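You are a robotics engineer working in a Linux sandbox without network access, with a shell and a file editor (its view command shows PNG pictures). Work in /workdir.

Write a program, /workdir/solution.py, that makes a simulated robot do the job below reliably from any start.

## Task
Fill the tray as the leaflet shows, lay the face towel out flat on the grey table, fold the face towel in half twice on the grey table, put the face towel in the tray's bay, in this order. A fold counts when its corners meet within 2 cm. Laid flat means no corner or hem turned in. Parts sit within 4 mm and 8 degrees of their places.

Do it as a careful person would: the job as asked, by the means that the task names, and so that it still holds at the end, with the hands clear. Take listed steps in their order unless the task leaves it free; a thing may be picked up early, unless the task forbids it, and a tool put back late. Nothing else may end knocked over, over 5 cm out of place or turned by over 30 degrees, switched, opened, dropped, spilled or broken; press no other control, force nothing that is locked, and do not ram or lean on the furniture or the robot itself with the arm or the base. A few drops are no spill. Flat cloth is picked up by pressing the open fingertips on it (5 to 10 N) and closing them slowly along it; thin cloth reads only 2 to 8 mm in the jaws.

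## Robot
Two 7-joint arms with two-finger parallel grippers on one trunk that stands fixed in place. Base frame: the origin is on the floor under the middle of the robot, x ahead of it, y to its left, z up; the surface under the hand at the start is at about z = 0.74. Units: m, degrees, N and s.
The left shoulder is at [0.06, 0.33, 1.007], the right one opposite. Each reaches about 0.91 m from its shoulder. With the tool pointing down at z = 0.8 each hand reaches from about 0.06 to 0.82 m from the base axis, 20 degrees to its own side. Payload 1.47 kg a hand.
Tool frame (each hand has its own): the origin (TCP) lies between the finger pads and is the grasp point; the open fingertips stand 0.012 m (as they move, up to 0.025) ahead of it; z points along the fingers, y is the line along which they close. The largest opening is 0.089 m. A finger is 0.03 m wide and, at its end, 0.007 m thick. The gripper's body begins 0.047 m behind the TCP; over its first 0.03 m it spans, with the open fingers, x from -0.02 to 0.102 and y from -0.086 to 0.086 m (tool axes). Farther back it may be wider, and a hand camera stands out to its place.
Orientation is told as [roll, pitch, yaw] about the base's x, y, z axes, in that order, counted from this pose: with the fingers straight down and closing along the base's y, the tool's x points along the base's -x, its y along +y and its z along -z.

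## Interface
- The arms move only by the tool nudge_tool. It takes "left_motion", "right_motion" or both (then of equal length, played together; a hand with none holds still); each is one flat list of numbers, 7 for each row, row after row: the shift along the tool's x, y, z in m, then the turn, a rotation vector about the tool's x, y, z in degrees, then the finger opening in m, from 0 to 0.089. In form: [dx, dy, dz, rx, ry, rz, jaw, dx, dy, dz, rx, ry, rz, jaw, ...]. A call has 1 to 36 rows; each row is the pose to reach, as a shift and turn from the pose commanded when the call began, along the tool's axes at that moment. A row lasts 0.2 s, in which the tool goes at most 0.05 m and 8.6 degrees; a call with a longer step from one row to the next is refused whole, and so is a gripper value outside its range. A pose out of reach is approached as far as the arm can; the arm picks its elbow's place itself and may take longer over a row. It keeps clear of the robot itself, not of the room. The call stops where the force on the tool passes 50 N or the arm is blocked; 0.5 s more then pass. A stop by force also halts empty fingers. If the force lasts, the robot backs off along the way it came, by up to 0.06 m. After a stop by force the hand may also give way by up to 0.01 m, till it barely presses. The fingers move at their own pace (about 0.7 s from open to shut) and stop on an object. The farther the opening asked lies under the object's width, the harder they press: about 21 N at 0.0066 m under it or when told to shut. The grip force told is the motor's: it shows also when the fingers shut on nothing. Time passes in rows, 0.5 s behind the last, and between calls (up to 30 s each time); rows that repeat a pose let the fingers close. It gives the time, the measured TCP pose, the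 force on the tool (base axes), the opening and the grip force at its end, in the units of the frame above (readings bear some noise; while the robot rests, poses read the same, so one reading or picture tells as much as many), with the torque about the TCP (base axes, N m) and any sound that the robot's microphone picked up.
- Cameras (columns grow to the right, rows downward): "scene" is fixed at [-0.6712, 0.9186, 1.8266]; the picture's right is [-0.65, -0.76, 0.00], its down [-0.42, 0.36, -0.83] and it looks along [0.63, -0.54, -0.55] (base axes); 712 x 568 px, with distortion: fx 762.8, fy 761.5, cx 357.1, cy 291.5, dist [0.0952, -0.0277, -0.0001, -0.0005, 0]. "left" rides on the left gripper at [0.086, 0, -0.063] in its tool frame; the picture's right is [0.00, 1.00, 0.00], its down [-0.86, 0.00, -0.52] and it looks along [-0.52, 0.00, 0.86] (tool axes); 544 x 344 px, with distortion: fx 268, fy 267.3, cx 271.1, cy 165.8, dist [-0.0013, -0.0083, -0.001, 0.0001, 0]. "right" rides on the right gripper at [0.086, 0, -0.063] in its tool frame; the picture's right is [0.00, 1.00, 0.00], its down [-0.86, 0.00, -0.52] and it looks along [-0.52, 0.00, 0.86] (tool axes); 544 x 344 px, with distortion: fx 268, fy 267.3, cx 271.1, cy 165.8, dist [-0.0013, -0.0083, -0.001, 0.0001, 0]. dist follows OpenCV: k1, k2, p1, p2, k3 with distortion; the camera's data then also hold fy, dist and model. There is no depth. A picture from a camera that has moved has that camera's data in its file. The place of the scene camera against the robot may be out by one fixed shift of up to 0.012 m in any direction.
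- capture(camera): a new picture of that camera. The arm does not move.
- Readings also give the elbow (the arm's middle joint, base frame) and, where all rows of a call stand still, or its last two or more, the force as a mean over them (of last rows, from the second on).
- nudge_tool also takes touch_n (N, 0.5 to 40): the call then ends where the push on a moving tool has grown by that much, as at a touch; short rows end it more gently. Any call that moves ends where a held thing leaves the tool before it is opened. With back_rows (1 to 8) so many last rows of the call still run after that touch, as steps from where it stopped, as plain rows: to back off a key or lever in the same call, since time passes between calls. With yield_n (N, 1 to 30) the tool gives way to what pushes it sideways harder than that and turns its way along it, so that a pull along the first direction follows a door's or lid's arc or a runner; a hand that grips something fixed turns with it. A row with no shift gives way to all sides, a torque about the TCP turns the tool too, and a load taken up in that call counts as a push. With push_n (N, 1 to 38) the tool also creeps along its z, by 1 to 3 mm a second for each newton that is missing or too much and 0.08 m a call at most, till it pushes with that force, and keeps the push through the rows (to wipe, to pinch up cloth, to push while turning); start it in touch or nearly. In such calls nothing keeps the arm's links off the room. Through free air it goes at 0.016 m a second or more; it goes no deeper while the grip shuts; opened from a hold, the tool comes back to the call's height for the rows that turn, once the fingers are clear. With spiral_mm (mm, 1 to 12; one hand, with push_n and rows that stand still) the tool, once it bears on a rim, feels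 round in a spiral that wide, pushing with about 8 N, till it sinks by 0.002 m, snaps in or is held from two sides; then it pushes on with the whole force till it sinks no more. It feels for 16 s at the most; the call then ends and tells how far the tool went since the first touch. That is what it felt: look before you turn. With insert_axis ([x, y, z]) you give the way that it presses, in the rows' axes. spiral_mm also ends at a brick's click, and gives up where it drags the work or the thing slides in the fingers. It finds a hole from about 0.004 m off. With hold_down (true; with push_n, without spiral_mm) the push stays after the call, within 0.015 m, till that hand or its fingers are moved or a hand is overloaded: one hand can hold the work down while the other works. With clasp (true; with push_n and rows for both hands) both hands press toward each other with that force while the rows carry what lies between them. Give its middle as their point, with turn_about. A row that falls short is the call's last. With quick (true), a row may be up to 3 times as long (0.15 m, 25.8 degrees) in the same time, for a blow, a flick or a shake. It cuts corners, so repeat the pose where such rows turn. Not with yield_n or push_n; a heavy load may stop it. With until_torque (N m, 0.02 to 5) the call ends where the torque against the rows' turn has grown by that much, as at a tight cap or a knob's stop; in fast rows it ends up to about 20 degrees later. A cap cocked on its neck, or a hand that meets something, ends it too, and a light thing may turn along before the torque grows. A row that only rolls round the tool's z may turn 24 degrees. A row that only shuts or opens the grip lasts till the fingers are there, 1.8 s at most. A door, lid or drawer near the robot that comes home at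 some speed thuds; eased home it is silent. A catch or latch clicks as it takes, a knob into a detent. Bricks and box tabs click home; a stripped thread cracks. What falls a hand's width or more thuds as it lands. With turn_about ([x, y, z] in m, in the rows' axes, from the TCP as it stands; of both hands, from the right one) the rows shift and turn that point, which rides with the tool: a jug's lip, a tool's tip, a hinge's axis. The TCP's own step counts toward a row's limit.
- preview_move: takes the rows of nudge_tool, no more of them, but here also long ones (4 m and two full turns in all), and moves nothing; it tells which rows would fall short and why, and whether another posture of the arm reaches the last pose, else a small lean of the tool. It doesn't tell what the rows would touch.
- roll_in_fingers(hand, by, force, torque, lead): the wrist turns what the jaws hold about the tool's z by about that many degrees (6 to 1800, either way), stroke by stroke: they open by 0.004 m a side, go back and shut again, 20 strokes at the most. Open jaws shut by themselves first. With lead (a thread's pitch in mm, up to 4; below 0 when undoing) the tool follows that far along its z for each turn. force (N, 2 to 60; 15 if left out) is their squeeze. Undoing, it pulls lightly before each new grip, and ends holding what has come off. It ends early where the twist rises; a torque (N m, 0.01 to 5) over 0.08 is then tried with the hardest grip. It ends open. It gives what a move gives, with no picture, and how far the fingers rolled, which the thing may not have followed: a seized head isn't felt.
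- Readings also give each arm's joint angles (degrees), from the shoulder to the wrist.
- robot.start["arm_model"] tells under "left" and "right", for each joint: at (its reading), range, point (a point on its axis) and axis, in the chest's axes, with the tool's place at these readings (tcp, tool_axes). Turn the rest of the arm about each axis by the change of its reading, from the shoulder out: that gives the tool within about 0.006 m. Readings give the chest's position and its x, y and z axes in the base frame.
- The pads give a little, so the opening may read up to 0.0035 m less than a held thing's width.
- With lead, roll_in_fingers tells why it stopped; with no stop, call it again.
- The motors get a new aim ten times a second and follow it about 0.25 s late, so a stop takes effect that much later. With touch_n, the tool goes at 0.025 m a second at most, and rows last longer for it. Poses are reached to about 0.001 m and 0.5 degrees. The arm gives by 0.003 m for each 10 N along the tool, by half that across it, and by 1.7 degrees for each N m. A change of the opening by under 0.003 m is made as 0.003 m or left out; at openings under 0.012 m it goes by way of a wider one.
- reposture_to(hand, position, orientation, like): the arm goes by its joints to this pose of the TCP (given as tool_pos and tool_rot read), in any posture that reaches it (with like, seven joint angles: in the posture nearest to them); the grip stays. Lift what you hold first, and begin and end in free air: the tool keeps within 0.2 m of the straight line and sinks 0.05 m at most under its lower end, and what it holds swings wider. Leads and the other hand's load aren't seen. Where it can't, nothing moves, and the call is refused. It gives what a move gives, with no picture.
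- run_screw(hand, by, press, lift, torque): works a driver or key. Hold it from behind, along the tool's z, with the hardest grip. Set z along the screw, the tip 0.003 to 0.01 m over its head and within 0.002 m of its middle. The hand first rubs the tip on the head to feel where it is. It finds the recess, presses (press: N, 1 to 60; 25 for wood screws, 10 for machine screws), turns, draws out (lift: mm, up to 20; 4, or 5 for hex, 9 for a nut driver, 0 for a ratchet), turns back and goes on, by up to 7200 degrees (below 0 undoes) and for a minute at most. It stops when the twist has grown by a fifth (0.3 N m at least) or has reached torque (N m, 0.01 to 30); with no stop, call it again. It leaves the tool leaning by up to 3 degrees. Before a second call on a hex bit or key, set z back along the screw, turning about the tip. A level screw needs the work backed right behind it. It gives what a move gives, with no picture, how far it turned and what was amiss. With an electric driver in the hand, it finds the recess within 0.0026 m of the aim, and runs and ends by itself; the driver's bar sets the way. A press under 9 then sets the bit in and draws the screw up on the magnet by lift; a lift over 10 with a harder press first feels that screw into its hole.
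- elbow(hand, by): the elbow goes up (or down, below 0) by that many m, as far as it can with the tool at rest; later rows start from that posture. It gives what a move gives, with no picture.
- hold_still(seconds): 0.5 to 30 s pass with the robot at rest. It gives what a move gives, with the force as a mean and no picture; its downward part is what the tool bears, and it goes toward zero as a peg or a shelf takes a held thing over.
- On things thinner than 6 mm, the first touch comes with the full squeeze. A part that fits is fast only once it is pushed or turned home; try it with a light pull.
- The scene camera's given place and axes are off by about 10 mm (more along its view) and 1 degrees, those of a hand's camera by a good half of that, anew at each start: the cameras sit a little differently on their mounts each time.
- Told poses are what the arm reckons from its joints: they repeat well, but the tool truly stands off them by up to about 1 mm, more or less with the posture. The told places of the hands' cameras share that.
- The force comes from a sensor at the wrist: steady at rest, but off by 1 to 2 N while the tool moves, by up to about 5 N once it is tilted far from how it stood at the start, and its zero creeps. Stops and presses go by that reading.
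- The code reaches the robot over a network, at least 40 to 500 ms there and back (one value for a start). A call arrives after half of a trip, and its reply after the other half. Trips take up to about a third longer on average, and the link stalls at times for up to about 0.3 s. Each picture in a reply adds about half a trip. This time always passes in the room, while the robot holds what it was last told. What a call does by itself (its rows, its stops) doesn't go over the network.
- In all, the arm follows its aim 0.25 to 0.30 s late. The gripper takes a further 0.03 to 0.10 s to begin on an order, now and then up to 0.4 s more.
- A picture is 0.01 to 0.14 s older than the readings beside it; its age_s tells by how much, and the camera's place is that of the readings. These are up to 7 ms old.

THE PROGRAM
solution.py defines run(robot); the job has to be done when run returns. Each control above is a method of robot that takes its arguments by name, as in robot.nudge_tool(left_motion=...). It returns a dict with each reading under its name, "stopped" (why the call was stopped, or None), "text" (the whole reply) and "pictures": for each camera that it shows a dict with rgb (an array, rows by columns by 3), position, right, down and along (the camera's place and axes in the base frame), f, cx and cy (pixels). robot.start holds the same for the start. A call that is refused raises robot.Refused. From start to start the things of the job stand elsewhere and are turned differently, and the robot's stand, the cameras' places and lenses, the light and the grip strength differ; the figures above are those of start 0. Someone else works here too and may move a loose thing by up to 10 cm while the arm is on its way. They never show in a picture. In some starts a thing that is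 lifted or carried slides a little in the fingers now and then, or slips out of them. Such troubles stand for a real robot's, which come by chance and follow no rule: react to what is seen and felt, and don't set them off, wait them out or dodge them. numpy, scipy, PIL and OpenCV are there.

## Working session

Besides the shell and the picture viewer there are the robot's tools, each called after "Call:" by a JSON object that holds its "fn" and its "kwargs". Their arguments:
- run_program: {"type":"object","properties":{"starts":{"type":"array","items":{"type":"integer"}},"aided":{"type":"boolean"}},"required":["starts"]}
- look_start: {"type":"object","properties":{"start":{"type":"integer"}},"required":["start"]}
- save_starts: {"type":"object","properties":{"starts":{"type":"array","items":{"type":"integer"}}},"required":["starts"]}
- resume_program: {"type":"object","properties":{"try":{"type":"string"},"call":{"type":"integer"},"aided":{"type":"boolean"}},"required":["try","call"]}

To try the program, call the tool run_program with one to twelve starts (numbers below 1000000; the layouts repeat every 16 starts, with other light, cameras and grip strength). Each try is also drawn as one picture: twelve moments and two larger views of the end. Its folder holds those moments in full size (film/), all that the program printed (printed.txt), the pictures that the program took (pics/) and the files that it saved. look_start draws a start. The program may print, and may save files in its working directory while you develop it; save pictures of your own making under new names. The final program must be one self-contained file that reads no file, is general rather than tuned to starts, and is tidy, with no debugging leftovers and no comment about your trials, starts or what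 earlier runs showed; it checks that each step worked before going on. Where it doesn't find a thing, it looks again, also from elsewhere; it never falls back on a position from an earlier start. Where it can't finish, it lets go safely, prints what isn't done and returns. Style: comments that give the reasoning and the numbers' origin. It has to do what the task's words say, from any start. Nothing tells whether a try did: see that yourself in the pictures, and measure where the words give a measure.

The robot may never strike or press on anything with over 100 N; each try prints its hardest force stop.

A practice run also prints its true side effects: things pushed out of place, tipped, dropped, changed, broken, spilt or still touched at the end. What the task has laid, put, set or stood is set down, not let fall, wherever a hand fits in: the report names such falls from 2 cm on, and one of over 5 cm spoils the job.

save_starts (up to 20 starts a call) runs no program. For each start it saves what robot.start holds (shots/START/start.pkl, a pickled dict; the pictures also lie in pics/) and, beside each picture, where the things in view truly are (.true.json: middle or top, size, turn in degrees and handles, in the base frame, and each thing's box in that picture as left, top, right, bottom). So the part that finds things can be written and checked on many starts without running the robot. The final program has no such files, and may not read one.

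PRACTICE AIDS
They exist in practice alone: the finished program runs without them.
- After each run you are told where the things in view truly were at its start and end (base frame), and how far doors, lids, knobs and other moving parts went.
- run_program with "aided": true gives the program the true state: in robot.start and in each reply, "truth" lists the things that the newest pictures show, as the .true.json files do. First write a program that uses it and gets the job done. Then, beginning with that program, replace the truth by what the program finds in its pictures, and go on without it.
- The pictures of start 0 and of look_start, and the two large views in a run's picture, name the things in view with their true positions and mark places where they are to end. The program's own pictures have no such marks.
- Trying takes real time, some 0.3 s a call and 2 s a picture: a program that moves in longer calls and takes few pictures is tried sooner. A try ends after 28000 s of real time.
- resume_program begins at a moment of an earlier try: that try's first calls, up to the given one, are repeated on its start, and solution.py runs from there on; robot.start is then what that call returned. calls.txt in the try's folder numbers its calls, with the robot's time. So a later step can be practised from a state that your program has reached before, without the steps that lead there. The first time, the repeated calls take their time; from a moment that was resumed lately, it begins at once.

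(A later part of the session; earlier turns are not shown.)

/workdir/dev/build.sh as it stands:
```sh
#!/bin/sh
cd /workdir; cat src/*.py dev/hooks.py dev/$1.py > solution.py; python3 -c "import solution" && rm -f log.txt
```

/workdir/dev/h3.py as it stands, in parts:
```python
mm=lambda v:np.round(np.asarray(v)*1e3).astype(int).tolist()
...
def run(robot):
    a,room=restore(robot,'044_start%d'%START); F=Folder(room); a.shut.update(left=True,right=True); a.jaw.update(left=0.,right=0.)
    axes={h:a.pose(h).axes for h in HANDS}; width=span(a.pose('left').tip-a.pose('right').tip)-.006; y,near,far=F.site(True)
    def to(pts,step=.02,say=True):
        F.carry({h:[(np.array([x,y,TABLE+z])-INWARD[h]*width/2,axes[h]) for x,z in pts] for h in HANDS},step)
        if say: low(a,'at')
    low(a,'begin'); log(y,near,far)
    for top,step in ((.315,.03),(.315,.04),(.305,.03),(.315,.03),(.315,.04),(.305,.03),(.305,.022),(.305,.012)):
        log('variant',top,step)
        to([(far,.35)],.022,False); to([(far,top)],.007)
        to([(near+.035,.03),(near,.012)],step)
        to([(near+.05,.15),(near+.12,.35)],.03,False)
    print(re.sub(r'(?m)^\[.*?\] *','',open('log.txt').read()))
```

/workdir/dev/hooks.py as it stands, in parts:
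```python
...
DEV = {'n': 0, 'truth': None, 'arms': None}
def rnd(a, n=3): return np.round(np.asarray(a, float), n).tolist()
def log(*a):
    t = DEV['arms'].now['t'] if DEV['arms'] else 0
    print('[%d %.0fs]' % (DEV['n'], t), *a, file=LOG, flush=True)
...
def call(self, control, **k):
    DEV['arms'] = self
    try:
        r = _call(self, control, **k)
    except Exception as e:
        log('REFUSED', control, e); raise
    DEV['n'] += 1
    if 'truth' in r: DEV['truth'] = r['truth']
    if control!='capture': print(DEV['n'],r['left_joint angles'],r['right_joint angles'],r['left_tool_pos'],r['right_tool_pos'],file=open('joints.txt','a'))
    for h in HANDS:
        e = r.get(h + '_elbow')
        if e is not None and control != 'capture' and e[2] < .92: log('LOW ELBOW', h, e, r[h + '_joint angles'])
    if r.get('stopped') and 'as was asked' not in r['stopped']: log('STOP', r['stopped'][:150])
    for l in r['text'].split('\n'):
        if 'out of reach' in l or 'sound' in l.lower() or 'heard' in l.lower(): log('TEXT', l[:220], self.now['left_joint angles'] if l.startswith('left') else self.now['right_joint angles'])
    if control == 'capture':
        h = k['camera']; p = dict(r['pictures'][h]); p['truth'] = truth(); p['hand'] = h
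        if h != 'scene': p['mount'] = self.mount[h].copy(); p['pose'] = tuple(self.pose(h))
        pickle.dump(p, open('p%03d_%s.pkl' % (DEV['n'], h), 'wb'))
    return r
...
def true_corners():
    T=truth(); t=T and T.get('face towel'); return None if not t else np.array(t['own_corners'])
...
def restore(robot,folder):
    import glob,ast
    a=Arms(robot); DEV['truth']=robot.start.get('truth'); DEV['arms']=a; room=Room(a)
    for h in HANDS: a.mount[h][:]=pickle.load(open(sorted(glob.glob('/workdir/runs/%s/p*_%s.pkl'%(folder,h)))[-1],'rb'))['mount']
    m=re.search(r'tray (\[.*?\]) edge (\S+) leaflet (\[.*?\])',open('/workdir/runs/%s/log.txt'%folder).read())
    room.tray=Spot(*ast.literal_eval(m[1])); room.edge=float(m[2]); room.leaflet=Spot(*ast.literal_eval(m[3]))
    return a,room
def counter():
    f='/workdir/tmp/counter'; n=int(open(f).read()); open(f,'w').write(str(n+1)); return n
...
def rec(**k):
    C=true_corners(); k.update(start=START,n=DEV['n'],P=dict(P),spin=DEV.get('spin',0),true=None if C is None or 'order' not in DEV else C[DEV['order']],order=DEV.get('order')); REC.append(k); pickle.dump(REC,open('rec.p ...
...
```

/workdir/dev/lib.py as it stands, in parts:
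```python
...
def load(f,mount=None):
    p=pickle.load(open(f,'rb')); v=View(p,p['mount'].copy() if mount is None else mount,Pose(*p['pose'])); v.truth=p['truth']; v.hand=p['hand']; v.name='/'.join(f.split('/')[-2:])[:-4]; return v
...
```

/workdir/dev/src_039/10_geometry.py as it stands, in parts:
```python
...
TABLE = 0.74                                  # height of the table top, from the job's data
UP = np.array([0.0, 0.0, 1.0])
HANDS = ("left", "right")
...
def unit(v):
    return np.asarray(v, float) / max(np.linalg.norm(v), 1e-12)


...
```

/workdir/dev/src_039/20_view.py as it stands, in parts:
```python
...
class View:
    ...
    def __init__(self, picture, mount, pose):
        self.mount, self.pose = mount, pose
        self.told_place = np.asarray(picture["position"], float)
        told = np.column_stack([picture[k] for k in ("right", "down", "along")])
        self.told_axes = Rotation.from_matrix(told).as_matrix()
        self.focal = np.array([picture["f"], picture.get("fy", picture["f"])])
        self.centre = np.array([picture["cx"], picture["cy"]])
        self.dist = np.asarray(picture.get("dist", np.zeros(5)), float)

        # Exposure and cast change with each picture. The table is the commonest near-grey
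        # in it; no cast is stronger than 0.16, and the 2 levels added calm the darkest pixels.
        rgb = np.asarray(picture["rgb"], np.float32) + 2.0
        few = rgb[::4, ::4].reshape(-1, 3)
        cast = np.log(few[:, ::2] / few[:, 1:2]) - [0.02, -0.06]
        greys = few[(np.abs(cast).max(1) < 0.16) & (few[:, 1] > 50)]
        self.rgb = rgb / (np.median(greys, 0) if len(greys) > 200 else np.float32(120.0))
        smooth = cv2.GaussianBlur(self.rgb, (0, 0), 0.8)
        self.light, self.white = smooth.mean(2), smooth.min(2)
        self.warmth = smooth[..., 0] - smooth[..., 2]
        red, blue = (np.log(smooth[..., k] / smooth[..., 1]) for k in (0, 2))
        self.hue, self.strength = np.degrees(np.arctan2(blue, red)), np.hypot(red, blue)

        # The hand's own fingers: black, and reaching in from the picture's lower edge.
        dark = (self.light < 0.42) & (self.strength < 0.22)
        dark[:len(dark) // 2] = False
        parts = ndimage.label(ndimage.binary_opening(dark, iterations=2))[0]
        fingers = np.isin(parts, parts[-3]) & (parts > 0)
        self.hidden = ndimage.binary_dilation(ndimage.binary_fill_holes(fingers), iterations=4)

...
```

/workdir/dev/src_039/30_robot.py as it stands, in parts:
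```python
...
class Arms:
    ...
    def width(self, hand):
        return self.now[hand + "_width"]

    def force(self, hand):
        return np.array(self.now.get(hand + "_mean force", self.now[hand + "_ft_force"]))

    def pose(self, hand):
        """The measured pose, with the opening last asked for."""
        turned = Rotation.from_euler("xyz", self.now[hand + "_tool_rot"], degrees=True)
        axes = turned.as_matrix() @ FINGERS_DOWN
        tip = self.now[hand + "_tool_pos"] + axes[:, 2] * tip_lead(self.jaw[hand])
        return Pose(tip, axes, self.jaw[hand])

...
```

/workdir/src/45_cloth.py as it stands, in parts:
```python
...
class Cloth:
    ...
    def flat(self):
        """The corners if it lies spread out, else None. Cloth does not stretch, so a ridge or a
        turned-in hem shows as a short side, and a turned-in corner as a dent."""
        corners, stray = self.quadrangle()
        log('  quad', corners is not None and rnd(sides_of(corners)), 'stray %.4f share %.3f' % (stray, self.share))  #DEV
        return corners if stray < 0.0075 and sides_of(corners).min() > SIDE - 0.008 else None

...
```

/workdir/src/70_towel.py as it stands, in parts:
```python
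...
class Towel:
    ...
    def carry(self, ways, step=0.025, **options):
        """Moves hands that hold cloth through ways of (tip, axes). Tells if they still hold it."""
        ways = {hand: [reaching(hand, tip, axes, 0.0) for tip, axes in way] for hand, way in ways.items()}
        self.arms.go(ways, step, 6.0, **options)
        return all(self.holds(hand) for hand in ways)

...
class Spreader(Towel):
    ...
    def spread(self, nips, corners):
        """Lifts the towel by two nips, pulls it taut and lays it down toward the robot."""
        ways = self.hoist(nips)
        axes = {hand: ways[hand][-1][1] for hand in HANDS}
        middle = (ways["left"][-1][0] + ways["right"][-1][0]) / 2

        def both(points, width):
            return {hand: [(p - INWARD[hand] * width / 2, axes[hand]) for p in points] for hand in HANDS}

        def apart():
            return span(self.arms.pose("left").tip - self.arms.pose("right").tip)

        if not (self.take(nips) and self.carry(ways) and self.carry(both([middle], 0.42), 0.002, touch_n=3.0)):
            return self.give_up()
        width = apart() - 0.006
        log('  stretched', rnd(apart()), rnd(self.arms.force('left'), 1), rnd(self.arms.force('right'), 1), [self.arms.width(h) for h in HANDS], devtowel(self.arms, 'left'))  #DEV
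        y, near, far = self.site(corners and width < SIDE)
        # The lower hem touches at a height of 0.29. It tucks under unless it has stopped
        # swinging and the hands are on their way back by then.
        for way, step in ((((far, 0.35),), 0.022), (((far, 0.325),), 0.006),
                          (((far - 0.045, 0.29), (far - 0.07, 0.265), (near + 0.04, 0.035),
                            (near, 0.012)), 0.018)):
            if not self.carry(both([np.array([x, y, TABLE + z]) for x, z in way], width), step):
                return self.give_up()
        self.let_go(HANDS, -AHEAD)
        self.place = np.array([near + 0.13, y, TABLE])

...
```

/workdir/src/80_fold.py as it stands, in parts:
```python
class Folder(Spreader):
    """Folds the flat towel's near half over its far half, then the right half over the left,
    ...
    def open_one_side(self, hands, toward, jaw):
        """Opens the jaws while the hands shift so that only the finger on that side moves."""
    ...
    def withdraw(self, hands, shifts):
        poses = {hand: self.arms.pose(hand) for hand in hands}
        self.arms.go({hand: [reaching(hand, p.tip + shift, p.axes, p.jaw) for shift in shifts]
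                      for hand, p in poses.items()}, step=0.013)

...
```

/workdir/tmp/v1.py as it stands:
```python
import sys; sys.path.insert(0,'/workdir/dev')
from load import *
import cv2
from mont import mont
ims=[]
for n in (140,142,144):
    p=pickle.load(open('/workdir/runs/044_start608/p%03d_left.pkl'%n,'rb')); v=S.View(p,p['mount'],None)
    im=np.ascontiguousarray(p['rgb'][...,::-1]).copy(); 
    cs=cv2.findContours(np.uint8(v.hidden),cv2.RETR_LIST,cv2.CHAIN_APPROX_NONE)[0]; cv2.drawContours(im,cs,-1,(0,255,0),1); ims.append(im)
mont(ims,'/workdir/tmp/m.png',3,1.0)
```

```bash
cd /workdir; python3 - <<'EOF'
import re
p='src/20_view.py'; s=open(p).read()
s=s.replace("""        # The hand's own fingers: black, and reaching in from the picture's lower edge.
        dark = (self.light < 0.42) & (self.strength < 0.22)
""","""        # The hand's own fingers: black, and reaching in from the picture's lower edge. In their
        # darkest parts the tint is mere grain.
        dark = (self.light < 0.3) | (self.light < 0.42) & (self.strength < 0.22)
""")
open(p,'w').write(s)
p='src/70_towel.py'; s=open(p).read()
old=s[s.index("        # The lower hem touches at a height of 0.29."):s.index("            if not self.carry(both([np.array([x, y, TABLE + z])")]
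new="""        # The lower hem touches at a height of 0.29. It tucks under unless it trails behind the
        # hands then, as it does in the first half swing (0.45 s) after they start from rest.
        for way, step in ((((far, 0.35),), 0.022), (((far, 0.312),), 0.007),
                          (((near + 0.035, 0.03), (near, 0.012)), 0.03)):
"""
s=s.replace(old,new); open(p,'w').write(s)
EOF
sh dev/build.sh h1; cd tmp; python3 v1.py; cd ..;  for s in 638 705 725 794; do echo "== $s"; grep -E 'tray|quad|stretched|pair|trail|GIVE|STOP|pinch' runs/044_start$s/log.txt | cut -c1-130 | tail -32; done; python3 dev/looks.py 6 0.65 044_start638/look0[6-9] 044_start638/look1? 044_start705/look0[7-9] 044_start705/look1? 044_start725/look0[7-9] 044_start725/look1? 044_start794/look0[8-9] 044_start794/look1?; mv tmp/m.png tmp/m2.png; cd tmp; python3 v1.py
```

```text
== 638
[69 183s]   stretched 0.281 [0.6, -0.3, -0.1] [0.7, 0.8, -0.7] [0.0023, 0.0046] corner0 [-1.0, 3.0, 5.0]
[80 208s]   quad [0.298, 0.302, 0.297, 0.298] stray 0.0046 share 1.011
[85 225s]   pinch left end 0.0034 w 0.0061 corner0 [-2.0, 10.0, -0.0]
[85 225s]   pinch right end 0.0033 w 0.0068 corner1 [-1.0, -15.0, 15.0]
[94 244s]   VERDICT True sides [151.0, 306.0, 145.0, 310.0] stray 5 top 10 bare 0.01 heaped 0.00 over 3 large -0.5
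[98 252s]   pinch left end 0.0055 w 0.0076 corner2 [45.0, -35.0, -3.0]
[107 269s]   VERDICT True sides [154.0, 156.0, 154.0, 156.0] stray 5 top 21 bare 0.24 heaped 0.00 over 2 large -3.8
[111 278s]   pinch left end 0.0116 w 0.0110 corner3 [69.0, 100.0, -9.0]
[111 278s]   pinched L2 [2, 7, 7] L3 [7, 8, 14] L4 [-1, 6, 24] max 10
[121 303s]   VERDICT True sides [149.0, 155.0, 157.0, 152.0] stray 2 top 21 bare 0.27 heaped 0.03 over 0 large -2.9
[125 318s]   pinch left end 0.0207 w 0.0030 corner2 [10.0, 23.0, 3.0]
[126 322s]   GIVE UP [0.0, 0.087]
[134 330s]   quad [0.147, 0.147, 0.154, 0.145] stray 0.0063 share 0.247
[134 330s] pair -9.00 None
[134 330s] trail 0.15 ([0.444, -0.122, 0.77], -221)
[138 343s]   pinch left end 0.0183 w 0.0065 corner1 [1.0, 4.0, 6.0]
[148 365s]   quad [0.13, 0.315, 0.115, 0.282] stray 0.0312 share 0.414
[148 365s] pair 0.50 {'left': ([0.496, 0.269, 0.76], 36), 'right': ([0.442, 0.018, 0.751], 203)}
[153 384s]   pinch left end 0.0057 w 0.0061 corner0 [102.0, -19.0, 8.0]
[153 384s]   pinch right end 0.0054 w 0.0034 corner1 [-4.0, -2.0, -1.0]
[154 386s] STOP stopped in row 4 (right hand): the held thing left the tool; the commanded pose is now the measured one
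[154 386s]   GIVE UP [0.0049, 0.0]
[167 415s]   quad [0.126, 0.25, 0.138, 0.306] stray 0.0323 share 0.367
[167 415s] pair 1.07 {'left': ([0.519, 0.188, 0.75], 251), 'right': ([0.372, 0.059, 0.745], 99)}
[172 432s]   pinch left end 0.0061 w 0.0042 corner1 [-49.0, 107.0, 15.0]
[172 432s]   pinch right end 0.0032 w 0.0034 corner0 [-1.0, -1.0, 12.0]
[175 446s]   stretched 0.34 [0.2, -2.1, 0.0] [-0.1, 1.9, -1.2] [0.0042, 0.0034] corner1 [-14.0, -78.0, -86.0]
[186 467s]   quad [0.302, 0.32, 0.179, 0.292] stray 0.0504 share 0.781
[186 467s] pair 1.71 {'left': ([0.461, 0.457, 0.744], -21), 'right': ([0.556, 0.221, 0.747], 228)}
[191 487s]   pinch left end 0.0034 w 0.0046 corner2 [-1.0, 0.0, 2.0]
[191 487s]   pinch right end 0.0062 w 0.0042 corner3 [2.0, 1.0, -3.0]
[193 495s]   stretched 0.281 [0.9, -1.1, -0.4] [-0.1, 1.5, -1.1] [0.0042, 0.0042] corner2 [-1.0, 1.0, 1.0]
== 705
[97 231s]   VERDICT False sides [154.0, 158.0, 151.0, 152.0] stray 5 top 24 bare 0.59 heaped 0.09 over 7 large -6.0
[101 240s]   pinch left end 0.0104 w 0.0128 corner0 [48.0, 104.0, 17.0]
[101 240s]   pinched L2 [2, 5, 7] L3 [-13, 5, 13] L4 [-10, -9, 24] max 18
[111 264s]   VERDICT False sides [154.0, 156.0, 158.0, 154.0] stray 5 top 22 bare 0.46 heaped 0.07 over 0 large -2.5
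[115 276s]   pinch left end 0.0204 w 0.0036 corner0 [11.0, -3.0, -3.0]
[116 280s]   GIVE UP [0.0032, 0.0887]
[132 313s]   quad [0.15, 0.291, 0.14, 0.288] stray 0.0075 share 0.475
[132 313s] pair 0.95 {'left': ([0.54, 0.299, 0.748], -61), 'right': ([0.454, 0.073, 0.754], 201)}
[132 313s] trail 1.13 ([0.54, 0.299, 0.748], -241)
[136 323s]   pinch left end 0.0061 w 0.0000 corner2 [8.0, 5.0, -2.0]
[136 323s]   GIVE UP [0.0, 0.0887]
[144 335s]   quad [0.151, 0.29, 0.14, 0.295] stray 0.0084 share 0.481
[144 335s] pair 0.80 {'left': ([0.541, 0.299, 0.749], -58), 'right': ([0.453, 0.073, 0.755], 201)}
[149 355s]   pinch left end 0.0059 w 0.0023 corner2 [-0.0, -0.0, 0.0]
[149 355s]   pinch right end 0.0059 w 0.0049 corner1 [-5.0, -2.0, 8.0]
[150 357s] STOP stopped in row 7 (left hand): the held thing left the tool; the commanded pose is now the measured one
[150 357s]   GIVE UP [0.0, 0.0043]
[154 368s] TEXT right hand out of reach, approached as far as the arm can: row 18 (row 18: the arm is stretched; short by 0.029 m 
[163 385s]   quad [0.148, 0.293, 0.165, 0.312] stray 0.0098 share 0.532
[163 385s] pair 0.38 {'left': ([0.515, 0.308, 0.746], -73), 'right': ([0.443, 0.073, 0.753], 198)}
[168 404s]   pinch left end 0.0055 w 0.0043 corner3 [2.0, -3.0, -1.0]
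[168 404s]   pinch right end 0.0063 w 0.0040 corner0 [-1.0, -2.0, 5.0]
[170 413s]   stretched 0.289 [0.0, -2.4, 0.0] [0.3, 2.2, -0.4] [0.0036, 0.004] corner3 [1.0, -4.0, -0.0]
[187 445s]   quad [0.146, 0.287, 0.129, 0.305] stray 0.0122 share 0.456
[187 445s] pair 1.02 {'left': ([0.36, 0.392, 0.747], -137), 'right': ([0.365, 0.14, 0.753], 136)}
[187 445s] trail 1.12 ([0.36, 0.392, 0.747], -137)
[191 455s]   pinch left end 0.0033 w 0.0043 corner3 [-2.0, 1.0, 12.0]
[201 476s]   quad [0.28, 0.161, 0.245, 0.293] stray 0.0392 share 0.556
[201 476s] pair 1.20 {'left': ([0.437, 0.402, 0.751], -166), 'right': ([0.309, 0.286, 0.747], -104)}
[206 495s]   pinch left end 0.0031 w 0.0043 corner1 [-4.0, -1.0, 13.0]
[206 495s]   pinch right end 0.0034 w 0.0040 corner0 [-1.0, -1.0, 7.0]
[208 507s]   stretched 0.29 [-0.1, -2.1, 0.2] [-0.1, 2.1, -0.3] [0.004, 0.0036] corner1 [0.0, -0.0, 14.0]
== 725
[45 121s]   pinch right end 0.0031 w 0.0040 corner2 [-1.0, -1.0, 13.0]
[47 132s]   stretched 0.273 [0.5, -0.7, 0.2] [-0.1, 1.1, -0.4] [0.0043, 0.004] corner3 [1.0, 1.0, 7.0]
[58 158s]   quad [0.291, 0.3, 0.298, 0.297] stray 0.0054 share 0.994
[63 172s]   pinch left end 0.0038 w 0.0036 corner3 [-1.0, 15.0, 1.0]
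[63 172s]   pinch right end 0.0042 w 0.0032 corner2 [-0.0, -18.0, 13.0]
[72 193s]   VERDICT True sides [149.0, 302.0, 147.0, 310.0] stray 5 top 10 bare 0.01 heaped 0.00 over 2 large -3.0
[76 204s]   pinch left end 0.0053 w 0.0108 corner1 [55.0, -29.0, 7.0]
[85 223s]   VERDICT True sides [154.0, 161.0, 152.0, 150.0] stray 5 top 22 bare 0.06 heaped 0.02 over 2 large -4.1
[89 234s]   pinch left end 0.0111 w 0.0097 corner1 [68.0, 103.0, 13.0]
[89 234s]   pinched L2 [6, 0, 9] L3 [1, 4, 12] L4 [3, -9, 21] max 13
[99 262s]   VERDICT False sides [154.0, 158.0, 161.0, 152.0] stray 7 top 21 bare 0.23 heaped 0.02 over 0 large 1.3
[103 275s]   pinch left end 0.0201 w 0.0043 corner1 [16.0, 5.0, -0.0]
[104 279s]   GIVE UP [0.0043, 0.0886]
[117 306s]   quad [0.287, 0.186, 0.321, 0.325] stray 0.0637 share 0.734
[117 306s] pair 0.69 {'left': ([0.516, 0.304, 0.758], -219), 'right': ([0.295, 0.2, 0.747], -132)}
[117 306s] trail 1.06 ([0.295, 0.2, 0.747], 118)
[121 322s]   pinch left end 0.0033 w 0.0043 corner2 [-7.0, 11.0, 6.0]
[131 343s]   quad [0.146, 0.299, 0.142, 0.378] stray 0.0497 share 0.493
[131 343s] pair 1.36 {'left': ([0.466, 0.332, 0.746], -152), 'right': ([0.443, 0.026, 0.749], 151)}
[136 361s]   pinch left end 0.0031 w 0.0036 corner0 [-0.0, -0.0, 2.0]
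[136 361s]   pinch right end 0.0032 w 0.0043 corner2 [-2.0, -0.0, 12.0]
[138 374s]   stretched 0.417 [0.8, -2.9, -0.2] [-0.4, 3.2, -0.4] [0.0032, 0.0029] corner0 [-0.0, -1.0, 2.0]
[155 405s]   quad [0.093, 0.412, 0.107, 0.378] stray 0.0685 share 0.361
[155 405s] pair 0.33 {'left': ([0.453, 0.223, 0.752], -83), 'right': ([0.351, 0.042, 0.753], 163)}
[160 424s]   pinch left end 0.0049 w 0.0040 corner1 [2.0, -1.0, 0.0]
[160 424s]   pinch right end 0.0055 w 0.0036 corner2 [2.0, -2.0, 5.0]
[162 436s]   stretched 0.287 [0.5, -1.8, -0.3] [-0.3, 2.4, -0.4] [0.004, 0.0032] corner1 [1.0, -1.0, 1.0]
[173 462s]   quad [0.26, 0.301, 0.237, 0.299] stray 0.0055 share 0.843
[173 462s] pair 1.90 {'left': ([0.531, 0.421, 0.748], -34), 'right': ([0.571, 0.169, 0.748], 234)}
[178 482s]   pinch left end 0.0034 w 0.0040 corner0 [1.0, 0.0, 2.0]
[178 482s]   pinch right end 0.0054 w 0.0036 corner3 [-1.0, -4.0, 7.0]
[180 492s]   stretched 0.304 [0.5, -2.7, -0.6] [-0.3, 3.1, -0.2] [0.0025, 0.0022] corner0 [-1.0, 0.0, 2.0]
== 794
[65 170s]   stretched 0.295 [-0.8, -3.1, 0.1] [0.4, 2.7, 0.0] [0.0029, 0.004] corner0 [0.0, 1.0, 2.0]
[76 192s]   quad [0.299, 0.3, 0.299, 0.298] stray 0.0050 share 1.013
[81 210s]   pinch left end 0.0038 w 0.0035 corner0 [1.0, 23.0, 8.0]
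[81 210s]   pinch right end 0.0047 w 0.0068 corner3 [2.0, -15.0, -4.0]
[90 228s]   VERDICT True sides [147.0, 301.0, 149.0, 313.0] stray 8 top 11 bare 0.00 heaped 0.00 over -4 large -2.9
[94 236s]   pinch left end 0.0053 w 0.0108 corner2 [52.0, -34.0, 2.0]
[103 252s]   VERDICT True sides [149.0, 162.0, 155.0, 152.0] stray 6 top 21 bare 0.29 heaped 0.03 over 6 large -2.7
[107 261s]   pinch left end 0.0127 w 0.0097 corner2 [82.0, 97.0, 12.0]
[107 261s]   pinched L2 [-4, 5, 3] L3 [4, 3, 5] L4 [-3, -5, 21] max 10
[117 286s]   VERDICT False sides [153.0, 161.0, 160.0, 154.0] stray 8 top 22 bare 0.52 heaped 0.03 over 0 large 0.3
[121 301s]   pinch left end 0.0205 w 0.0029 corner2 [14.0, 7.0, -1.0]
[122 305s] STOP stopped in row 15 (left hand): the held thing left the tool; the commanded pose is now the measured one
[122 305s]   GIVE UP [0.0, 0.0889]
[136 318s]   quad [0.157, 0.177, 0.131, 0.129] stray 0.0258 share 0.224
[136 318s] pair -9.00 None
[136 318s] trail 0.17 ([0.418, -0.16, 0.775], 141)
[140 326s]   pinch left end 0.0182 w 0.0079 corner0 [74.0, 90.0, -9.0]
[156 354s]   quad [0.152, 0.198, 0.178, 0.261] stray 0.0146 share 0.417
[156 354s] pair 0.94 {'left': ([0.452, 0.238, 0.747], -198), 'right': ([0.449, 0.028, 0.771], 183)}
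[161 371s]   pinch left end 0.0034 w 0.0040 corner2 [1.0, 1.0, 6.0]
[161 371s]   pinch right end 0.0127 w 0.0084 corner0 [-21.0, 93.0, -10.0]
[163 382s]   stretched 0.278 [-1.2, -2.7, 0.1] [0.8, 2.2, -0.2] [0.0033, 0.0073] corner2 [-0.0, 3.0, 6.0]
[177 412s]   quad [0.236, 0.308, 0.232, 0.16] stray 0.0606 share 0.511
[177 412s] pair 0.72 {'left': ([0.326, 0.348, 0.756], -150), 'right': ([0.528, 0.208, 0.747], 246)}
[182 430s]   pinch left end 0.0052 w 0.0064 corner2 [-2.0, -1.0, 2.0]
[182 430s]   pinch right end 0.0043 w 0.0040 corner3 [7.0, -0.0, -2.0]
[184 440s]   stretched 0.261 [-1.2, -2.3, -0.1] [0.6, 1.9, -0.4] [0.0044, 0.004] corner2 [0.0, -3.0, 2.0]
[195 464s]   quad [0.277, 0.3, 0.261, 0.291] stray 0.0062 share 0.898
[195 464s] pair 1.50 {'left': ([0.331, 0.376, 0.75], 54), 'right': ([0.342, 0.135, 0.747], 135)}
[200 478s]   pinch left end 0.0036 w 0.0035 corner2 [2.0, 5.0, 1.0]
[200 478s]   pinch right end 0.0027 w 0.0040 corner3 [-3.0, 1.0, 15.0]
[202 485s]   stretched 0.265 [-1.6, -3.1, 0.3] [0.6, 2.6, -0.2] [0.0033, 0.004] corner2 [-1.0, 5.0, -1.0]
```

View /workdir/tmp/m2.png

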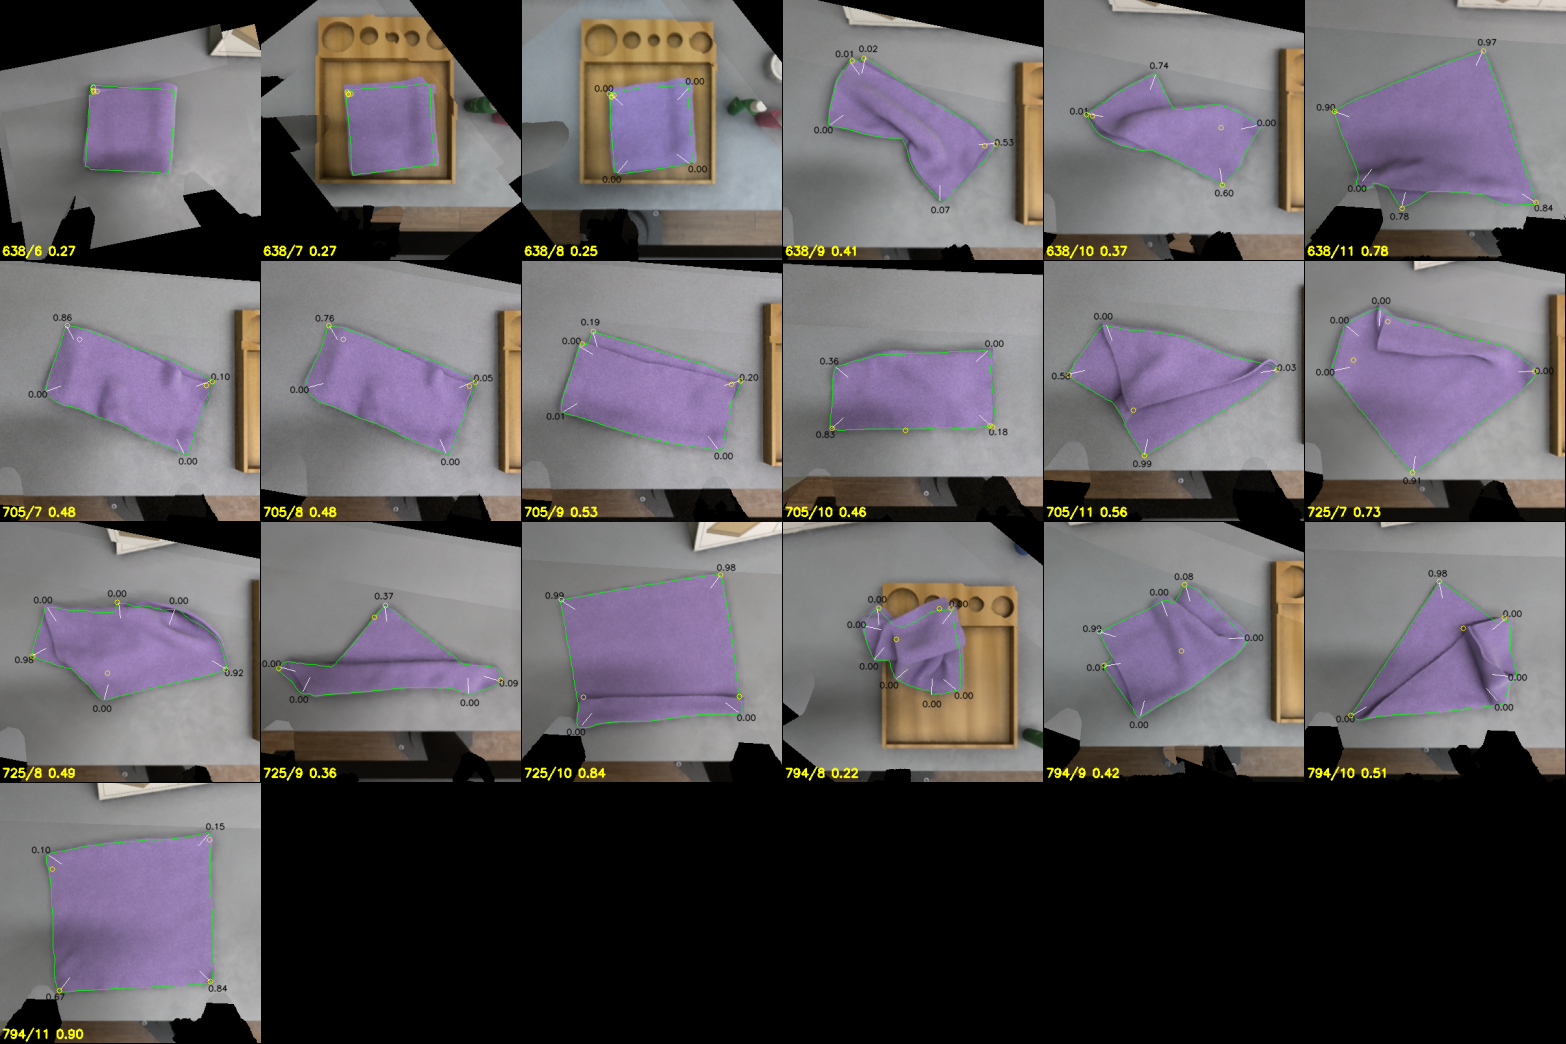

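View /workdir/tmp/m.png

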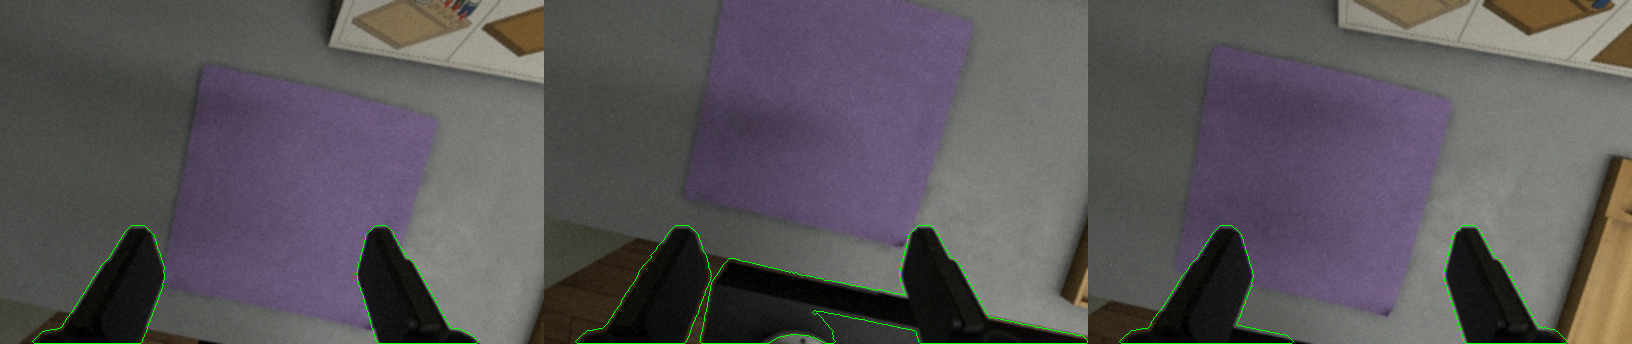

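```bash
cd /workdir; cat > tmp/t7.py <<'EOF'
import sys,glob,pickle,re,numpy as np
rows=[]
for run in sys.argv[1:]:
  for d in sorted(glob.glob('/workdir/runs/%s_start*'%run)):
    try: R=pickle.load(open(d+'/rec.pkl','rb'))
    except Exception: continue
    L=open(d+'/log.txt').read()
    for i,r in enumerate(R):
        if r['stage']==0 and i+2<len(R) and R[i+1]['stage']=='end1' and R[i+2]['stage']==1:
            e,h=R[i+1],R[i+2]; flat=r['quad']; T0=r['true']; ah=(flat[1]+flat[2]-flat[0]-flat[3]); ah/=np.linalg.norm(ah); le=np.cross([0,0,1],ah); M=np.array([ah,le,[0,0,1]]).T
            pins=[(m[2],float(m[3]),m[4]) for m in re.finditer(r'\[(\d+) \d+s\]   pinch (\w+) end \S+ w (\S+) corner\d (.*)',L) if r['n']<int(m[1])<e['n']]
            for k,(hand,n,f) in enumerate((('left',3,2),('right',0,1))):
                w=[p for p in pins if p[0]==hand][0]; mm=lambda v:np.round(v@M*1e3).astype(int)
                print(d[-12:],hand[0],r['P'].get('jaw1'),'w %.1f'%(w[1]*1e3),w[2].replace('.0',''),'| est-true near',mm(flat[n]-T0[n])[:2],'far',mm(flat[f]-T0[f])[:2],'| held',mm(e['true'][n]-e['tips'][k]),'landed',mm(h['true'][n]-e['tips'][k])[:2],'| low moved',mm(h['true'][f]-T0[f])[:2],'| err',mm(h['true'][n]-h['true'][f]))
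EOF
python3 tmp/t7.py 044 040 | sort -k2,2 -k5,5n | cut -c1-200
```

```text
040_start536 l None w 2.7 [-1, 15, 13] | est-true near [0 3] far [3 2] | held [ 0 15 13] landed [15 14] | low moved [-2 -1] | err [0 4 6]
044_start743 l 0.03 w 2.8 [-2, 12, 13] | est-true near [2 3] far [4 0] | held [ 0 12 14] landed [17 10] | low moved [-3  0] | err [ 4 -5 12]
040_start438 l None w 2.9 [0, 18, 9] | est-true near [-4  1] far [2 3] | held [ 0 18 10] landed [13 15] | low moved [1 0] | err [-7  2 13]
040_start466 l None w 3.3 [-2, 15, 14] | est-true near [3 4] far [4 1] | held [ 0 15 14] landed [20 12] | low moved [ 4 -5] | err [-2  2  6]
044_start794 l 0.045 w 3.5 [1, 23, 8] | est-true near [-2  0] far [1 0] | held [ 1 21 12] landed [15 17] | low moved [-1 -7] | err [-4  6  3]
044_start725 l 0.045 w 3.6 [-1, 15, 1] | est-true near [1 6] far [2 1] | held [ 0 16  3] landed [19 16] | low moved [0 2] | err [ 1 -3 19]
044_start780 l 0.03 w 4.0 [-3, 21, -6] | est-true near [1 7] far [2 3] | held [-2 21  5] landed [40 19] | low moved [18 -4] | err [ 6  1 14]
044_start780 l 0.045 w 4.0 [-0, 25, 6] | est-true near [-1  1] far [2 3] | held [-1 20 16] landed [18 20] | low moved [-4 -2] | err [6 1 5]
044_start692 l 0.045 w 4.1 [-2, 17, 1] | est-true near [3 5] far [3 0] | held [ 0 17  3] landed [27 21] | low moved [0 1] | err [10  5 13]
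040_start483 l None w 4.5 [-2, 12, -0] | est-true near [5 6] far [3 0] | held [-1 12  0] landed [26 17] | low moved [2 0] | err [ 6  3 17]
044_start674 l 0.03 w 4.8 [-1, 11, 12] | est-true near [1 5] far [5 3] | held [ 0 11 12] landed [13 16] | low moved [-1  1] | err [ 0  3 10]
040_start571 l None w 5.0 [-1, 17, 14] | est-true near [4 0] far [4 3] | held [-1 17 13] landed [14 17] | low moved [ 1 -1] | err [-3  5  7]
044_start646 l 0.03 w 5.3 [-0, 15, 11] | est-true near [4 0] far [3 1] | held [ 0 15 12] landed [39 10] | low moved [12 -1] | err [10 -3  1]
040_start463 l None w 5.9 [2, 19, 14] | est-true near [ 1 -1] far [2 4] | held [ 1 18 15] landed [17 18] | low moved [ 3 -3] | err [-5 10  8]
044_start705 l 0.03 w 5.9 [-1, 15, 12] | est-true near [1 5] far [6 2] | held [ 0 14 12] landed [19 18] | low moved [1 0] | err [4 4 8]
044_start743 l 0.045 w 5.9 [-2, 15, -1] | est-true near [3 0] far [ 5 -1] | held [-1 14 -1] landed [18 13] | low moved [ 4 -6] | err [ 0  2 13]
040_start400 l None w 6.0 [-0, 17, 13] | est-true near [1 4] far [5 2] | held [ 0 17 12] landed [17 14] | low moved [ 2 -3] | err [0 4 6]
044_start638 l 0.045 w 6.1 [-2, 10, -0] | est-true near [4 4] far [6 4] | held [-2 10  0] landed [19 13] | low moved [ 5 -3] | err [ 0  6 11]
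044_start671 l 0.045 w 6.1 [-3, 12, 9] | est-true near [1 7] far [2 2] | held [-1 11  9] landed [23 12] | low moved [ 2 -3] | err [ 4 -1 13]
044_start761 l 0.045 w 6.4 [-1, 15, 13] | est-true near [ 3 -1] far [5 1] | held [ 0 15 13] landed [38  9] | low moved [10 -4] | err [14 -3  0]
040_start516 l None w 6.5 [-3, 13, 2] | est-true near [4 3] far [5 1] | held [-1 14  2] landed [19 16] | low moved [ 6 -1] | err [-2  4 13]
044_start692 l 0.03 w 7.1 [-4, 10, 8] | est-true near [1 6] far [3 0] | held [-1 10  9] landed [26 11] | low moved [ 2 -3] | err [ 7 -1 13]
040_start589 l None w 8.3 [-2, 13, 0] | est-true near [5 7] far [2 2] | held [-2 12  1] landed [19 11] | low moved [ 2 -1] | err [-2  0 19]
044_start780 r 0.03 w 2.7 [1, -18, 14] | est-true near [1 0] far [ 4 -2] | held [  0 -18  14] landed [ 17 -19] | low moved [-13   0] | err [9 5 7]
040_start516 r None w 2.9 [-1, -17, 12] | est-true near [ 3 -3] far [ 6 -1] | held [ -1 -17  13] landed [ 17 -19] | low moved [-5  0] | err [8 7 8]
044_start646 r 0.03 w 2.9 [-3, -12, 11] | est-true near [ 2 -7] far [ 3 -1] | held [ -4 -14   9] landed [ 34 -15] | low moved [10  0] | err [4 9 8]
040_start438 r None w 3.2 [-0, -15, 1] | est-true near [-2 -6] far [1 0] | held [  1 -14  -2] landed [ 11 -19] | low moved [-2  1] | err [-5  4  5]
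040_start483 r None w 3.2 [-0, -17, 14] | est-true near [3 1] far [4 1] | held [ -1 -18  14] landed [ 43 -11] | low moved [6 5] | err [21 11  0]
044_start705 r 0.03 w 3.2 [-2, -14, 15] | est-true near [ 0 -5] far [ 8 -2] | held [ -1 -13  14] landed [ 42 -10] | low moved [13  0] | err [13 11 -1]
044_start725 r 0.045 w 3.2 [-0, -18, 13] | est-true near [1 0] far [3 0] | held [ -1 -19  12] landed [ 18 -18] | low moved [-4  4] | err [-1  3  9]
040_start400 r None w 3.6 [-2, -10, -0] | est-true near [ 2 -7] far [ 3 -3] | held [  0 -10  -2] landed [ 16 -13] | low moved [-6 -1] | err [ 5  9 19]
044_start674 r 0.03 w 3.6 [-0, -15, 2] | est-true near [ 0 -6] far [2 2] | held [  1 -15   2] landed [ 18 -19] | low moved [0 3] | err [-4  6  8]
044_start780 r 0.045 w 3.6 [-1, -9, -1] | est-true near [ 3 -6] far [2 1] | held [-1 -8 -1] landed [18 -9] | low moved [-7  0] | err [ 4 17 18]
044_start743 r 0.045 w 4.0 [-3, -1, 12] | est-true near [ 2 -7] far [ 2 -4] | held [-3 -3 11] landed [ 28 -17] | low moved [-1 -1] | err [ 7  6 11]
040_start536 r None w 4.3 [-3, -15, 3] | est-true near [ 4 -6] far [3 0] | held [ -1 -14   3] landed [ 18 -16] | low moved [3 2] | err [-2  8 18]
040_start463 r None w 4.8 [-2, -13, 12] | est-true near [ 0 -6] far [ 4 -1] | held [ -1 -13  10] landed [ 17 -11] | low moved [-3 -1] | err [ 4 13 10]
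044_start692 r 0.045 w 5.3 [1, -16, 9] | est-true near [ 0 -4] far [4 0] | held [  1 -17   8] landed [47 -8] | low moved [7 2] | err [19 14 -2]
044_start743 r 0.03 w 5.9 [-0, -9, -1] | est-true near [ 1 -5] far [ 3 -2] | held [  0 -10  -3] landed [ 22 -15] | low moved [2 1] | err [ 0  8 18]
040_start571 r None w 6.8 [-2, -15, 14] | est-true near [ 3 -5] far [ 5 -3] | held [  1 -15  14] landed [ 18 -16] | low moved [-2 -1] | err [ 5  8 11]
044_start638 r 0.045 w 6.8 [-1, -15, 15] | est-true near [-2 -3] far [ 5 -3] | held [ -1 -15  15] landed [ 18 -15] | low moved [-5  0] | err [5 7 8]
044_start794 r 0.045 w 6.8 [2, -15, -4] | est-true near [-3 -5] far [ 0 -1] | held [ -2 -11  -4] landed [ 18 -14] | low moved [-12  -5] | err [ 7 14 19]
040_start466 r None w 7.0 [-0, -18, 10] | est-true near [ 2 -2] far [ 4 -3] | held [ -1 -17  10] landed [ 15 -20] | low moved [-2 -1] | err [1 3 6]
040_start589 r None w 7.6 [-0, -16, 15] | est-true near [ 3 -2] far [ 6 -2] | held [  0 -16  15] landed [ 20 -16] | low moved [-3  0] | err [9 6 7]
044_start692 r 0.03 w 7.7 [-1, -13, -3] | est-true near [ 3 -6] far [ 8 -5] | held [ -1 -14  -3] landed [ 26 -15] | low moved [ 4 -3] | err [ 5 10 14]
044_start761 r 0.045 w 7.7 [0, -14, 13] | est-true near [ 4 -4] far [5 0] | held [  0 -15  14] landed [ 17 -17] | low moved [-11  -2] | err [10  9 13]
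044_start671 r 0.045 w 8.3 [-3, -16, 2] | est-true near [ 5 -2] far [ 4 -3] | held [ -2 -17  -3] landed [ 33 -16] | low moved [-1 -3] | err [13 12 14]
```

```bash
cd /workdir; grep -E 'end1|end2|pinch' runs/044_start692/log.txt | head -12 | cut -c1-140; cat > dev/h4.py <<'EOF'
mm=lambda v:np.round(np.asarray(v)*1e3).astype(int).tolist()
def run(robot):
    a,room=restore(robot,'044_start%d'%START); F=Folder(room); a.shut.update(left=True,right=True); a.jaw.update(left=0.,right=0.)
    R=pickle.load(open('/workdir/runs/044_start%d/rec.pkl'%START,'rb')); DEV['order']=R[0]['order']; flat=R[0]['quad']
    ahead=unit(flat[1]+flat[2]-flat[0]-flat[3]); t0={h:a.pose(h).tip for h in HANDS}; v=counter()
    def say(tag):
        nr,fr,fl,nl=true_corners()[DEV['order']]
        log(tag,'R top',mm(nr-t0['right']),'low',mm(fr-t0['right']),'L top',mm(nl-t0['left']),'low',mm(fl-t0['left']),[a.width(h) for h in HANDS],[rnd(a.force(h),1) for h in HANDS])
        for h in HANDS: cv2.imwrite('s_%s_%s.png'%(tag,h),a.now['pictures'][h]['rgb'][...,::-1]) if h in a.now.get('pictures',{}) else None
    say('0')
    for j in (.012,.018,.026,.035,.045):
        F.open_one_side(HANDS,ahead,j); say('j%d'%(j*1e3))
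    F.withdraw(HANDS,(UP*.02,)); say('up1'); F.withdraw(HANDS,(UP*.08,)); say('up2')
    print(re.sub(r'(?m)^\[.*?\] *','',open('log.txt').read()))
EOF
sh dev/build.sh h4
```

```text
[30 83s]   pinch left end 0.0035 w 0.0041 corner2 [0.0, 0.0, 3.0]
[45 127s]   pinch left end 0.0061 w 0.0044 corner1 [1.0, 2.0, 15.0]
[45 127s]   pinch right end 0.0043 w 0.0036 corner2 [0.0, -0.0, 12.0]
[63 181s]   pinch left end 0.0038 w 0.0041 corner1 [-2.0, 17.0, 1.0]
[63 181s]   pinch right end 0.0023 w 0.0053 corner2 [1.0, -16.0, 9.0]
[64 188s]   end1 R [-22, 6, 13] L [-17, -1, 11]
[76 212s]   pinch left end 0.0059 w 0.0100 corner3 [41.0, -12.0, 18.0]
[77 219s]   end2 L2 [11, 6, 10] L3 [-2, 7, 12] L4 [-8, -10, 21] max 24
[89 244s]   pinch left end 0.0111 w 0.0121 corner3 [47.0, 104.0, 11.0]
[89 244s]   pinched L2 [12, 5, 9] L3 [1, 6, 13] L4 [-9, -9, 19] max 25
[103 284s]   pinch left end 0.0196 w 0.0036 corner3 [-4.0, 7.0, -1.0]
[122 338s]   pinch left end 0.0033 w 0.0044 corner1 [-1.0, 1.0, 6.0]
```

Call:
{"fn": "resume_program", "kwargs": {"try": "044_start692", "call": 64, "aided": true}}

```text
start 692: the program ran to its end; ended at 203 s after 7 calls; force stops 0; side effects: none; picture: runs/047_start692/film.png
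truly, at the start (base frame, m): small soap dish middle [0.347, -0.463, 0.751], turned -158.0 degrees; bath foam bottle middle [0.471, -0.324, 0.782], turned 50.0 degrees; lip balm stick middle [0.635, -0.459, 0.771], turned -105.0 degrees; body oil bottle middle [0.744, -0.301, 0.776], turned 115.0 degrees; foot soak jar middle [0.396, -0.385, 0.766], turned -176.0 degrees; round guest soap middle [0.582, -0.417, 0.751], turned 75.0 degrees; face towel middle [0.489, 0.144, 0.758], its own corners [[0.453, 0.208, 0.743], [0.371, 0.123, 0.743], [0.61, 0.029, 0.743], [0.518, 0.266, 0.745]], 43% lying open; grey table top [0.62, 0.059, 0.74], turned 90.0 degrees; tray's bay top [0.411, -0.167, 0.746], turned 90.0 degrees; guest tray middle [0.445, -0.166, 0.751], turned -90.0 degrees
truly, at the end (base frame, m): small soap dish middle [0.347, -0.463, 0.751], turned -158.0 degrees; bath foam bottle middle [0.471, -0.324, 0.782], turned 50.0 degrees; lip balm stick middle [0.635, -0.459, 0.771], turned -105.0 degrees; body oil bottle middle [0.744, -0.301, 0.776], turned 115.0 degrees; foot soak jar middle [0.396, -0.385, 0.766], turned -176.0 degrees; round guest soap middle [0.582, -0.417, 0.751], turned 75.0 degrees; face towel middle [0.563, 0.258, 0.747], its own corners [[0.619, 0.406, 0.743], [0.63, 0.411, 0.756], [0.651, 0.123, 0.743], [0.633, 0.108, 0.746]], 53% lying open; grey table top [0.62, 0.059, 0.74], turned 90.0 degrees; tray's bay top [0.411, -0.167, 0.746], turned 90.0 degrees; leaflet middle [0.783, 0.049, 0.873], turned -94.0 degrees; guest tray middle [0.445, -0.166, 0.751], turned -90.0 degrees
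0 R top [2, -17, 9] low [24, -23, -4] L top [-1, 17, 3] low [16, 18, -8] [0.0041, 0.0048] [[-0.4, -1.2, 1.8], [0.3, 1.0, 1.5]]
j12 R top [2, -13, 14] low [28, -23, -4] L top [0, 16, 6] low [18, 16, -8] [0.0116, 0.0124] [[-0.6, -0.1, 0.5], [-0.2, 0.1, 1.1]]
j18 R top [5, -10, 19] low [30, -22, -4] L top [11, 15, 23] low [18, 17, -8] [0.0177, 0.018] [[-0.4, -0.2, 0.4], [0.2, -0.2, 0.1]]
j26 R top [22, -5, 31] low [29, -22, -2] L top [20, 19, 17] low [17, 18, -8] [0.0264, 0.026] [[-0.3, -0.2, 0.3], [0.1, -0.5, 0.3]]
j35 R top [30, -4, 29] low [29, -22, -1] L top [26, 21, 6] low [16, 17, -8] [0.0352, 0.0343] [[-0.5, 0.0, 0.4], [0.1, 0.2, 0.1]]
j45 R top [41, -6, 17] low [27, -22, -2] L top [27, 22, 5] low [17, 17, -8] [0.0461, 0.0456] [[-0.5, 0.0, 0.4], [0.5, -0.2, 0.1]]
up1 R top [46, -8, -6] low [28, -23, -3] L top [28, 22, 5] low [17, 17, -8] [0.0461, 0.0456] [[-0.6, 0.2, 0.2], [0.3, -0.2, 0.1]]
up2 R top [46, -8, -6] low [28, -23, -3] L top [28, 22, 5] low [17, 17, -8] [0.0461, 0.0456] [[-0.5, 0.0, 0.0], [0.3, -0.6, -0.2]]
```

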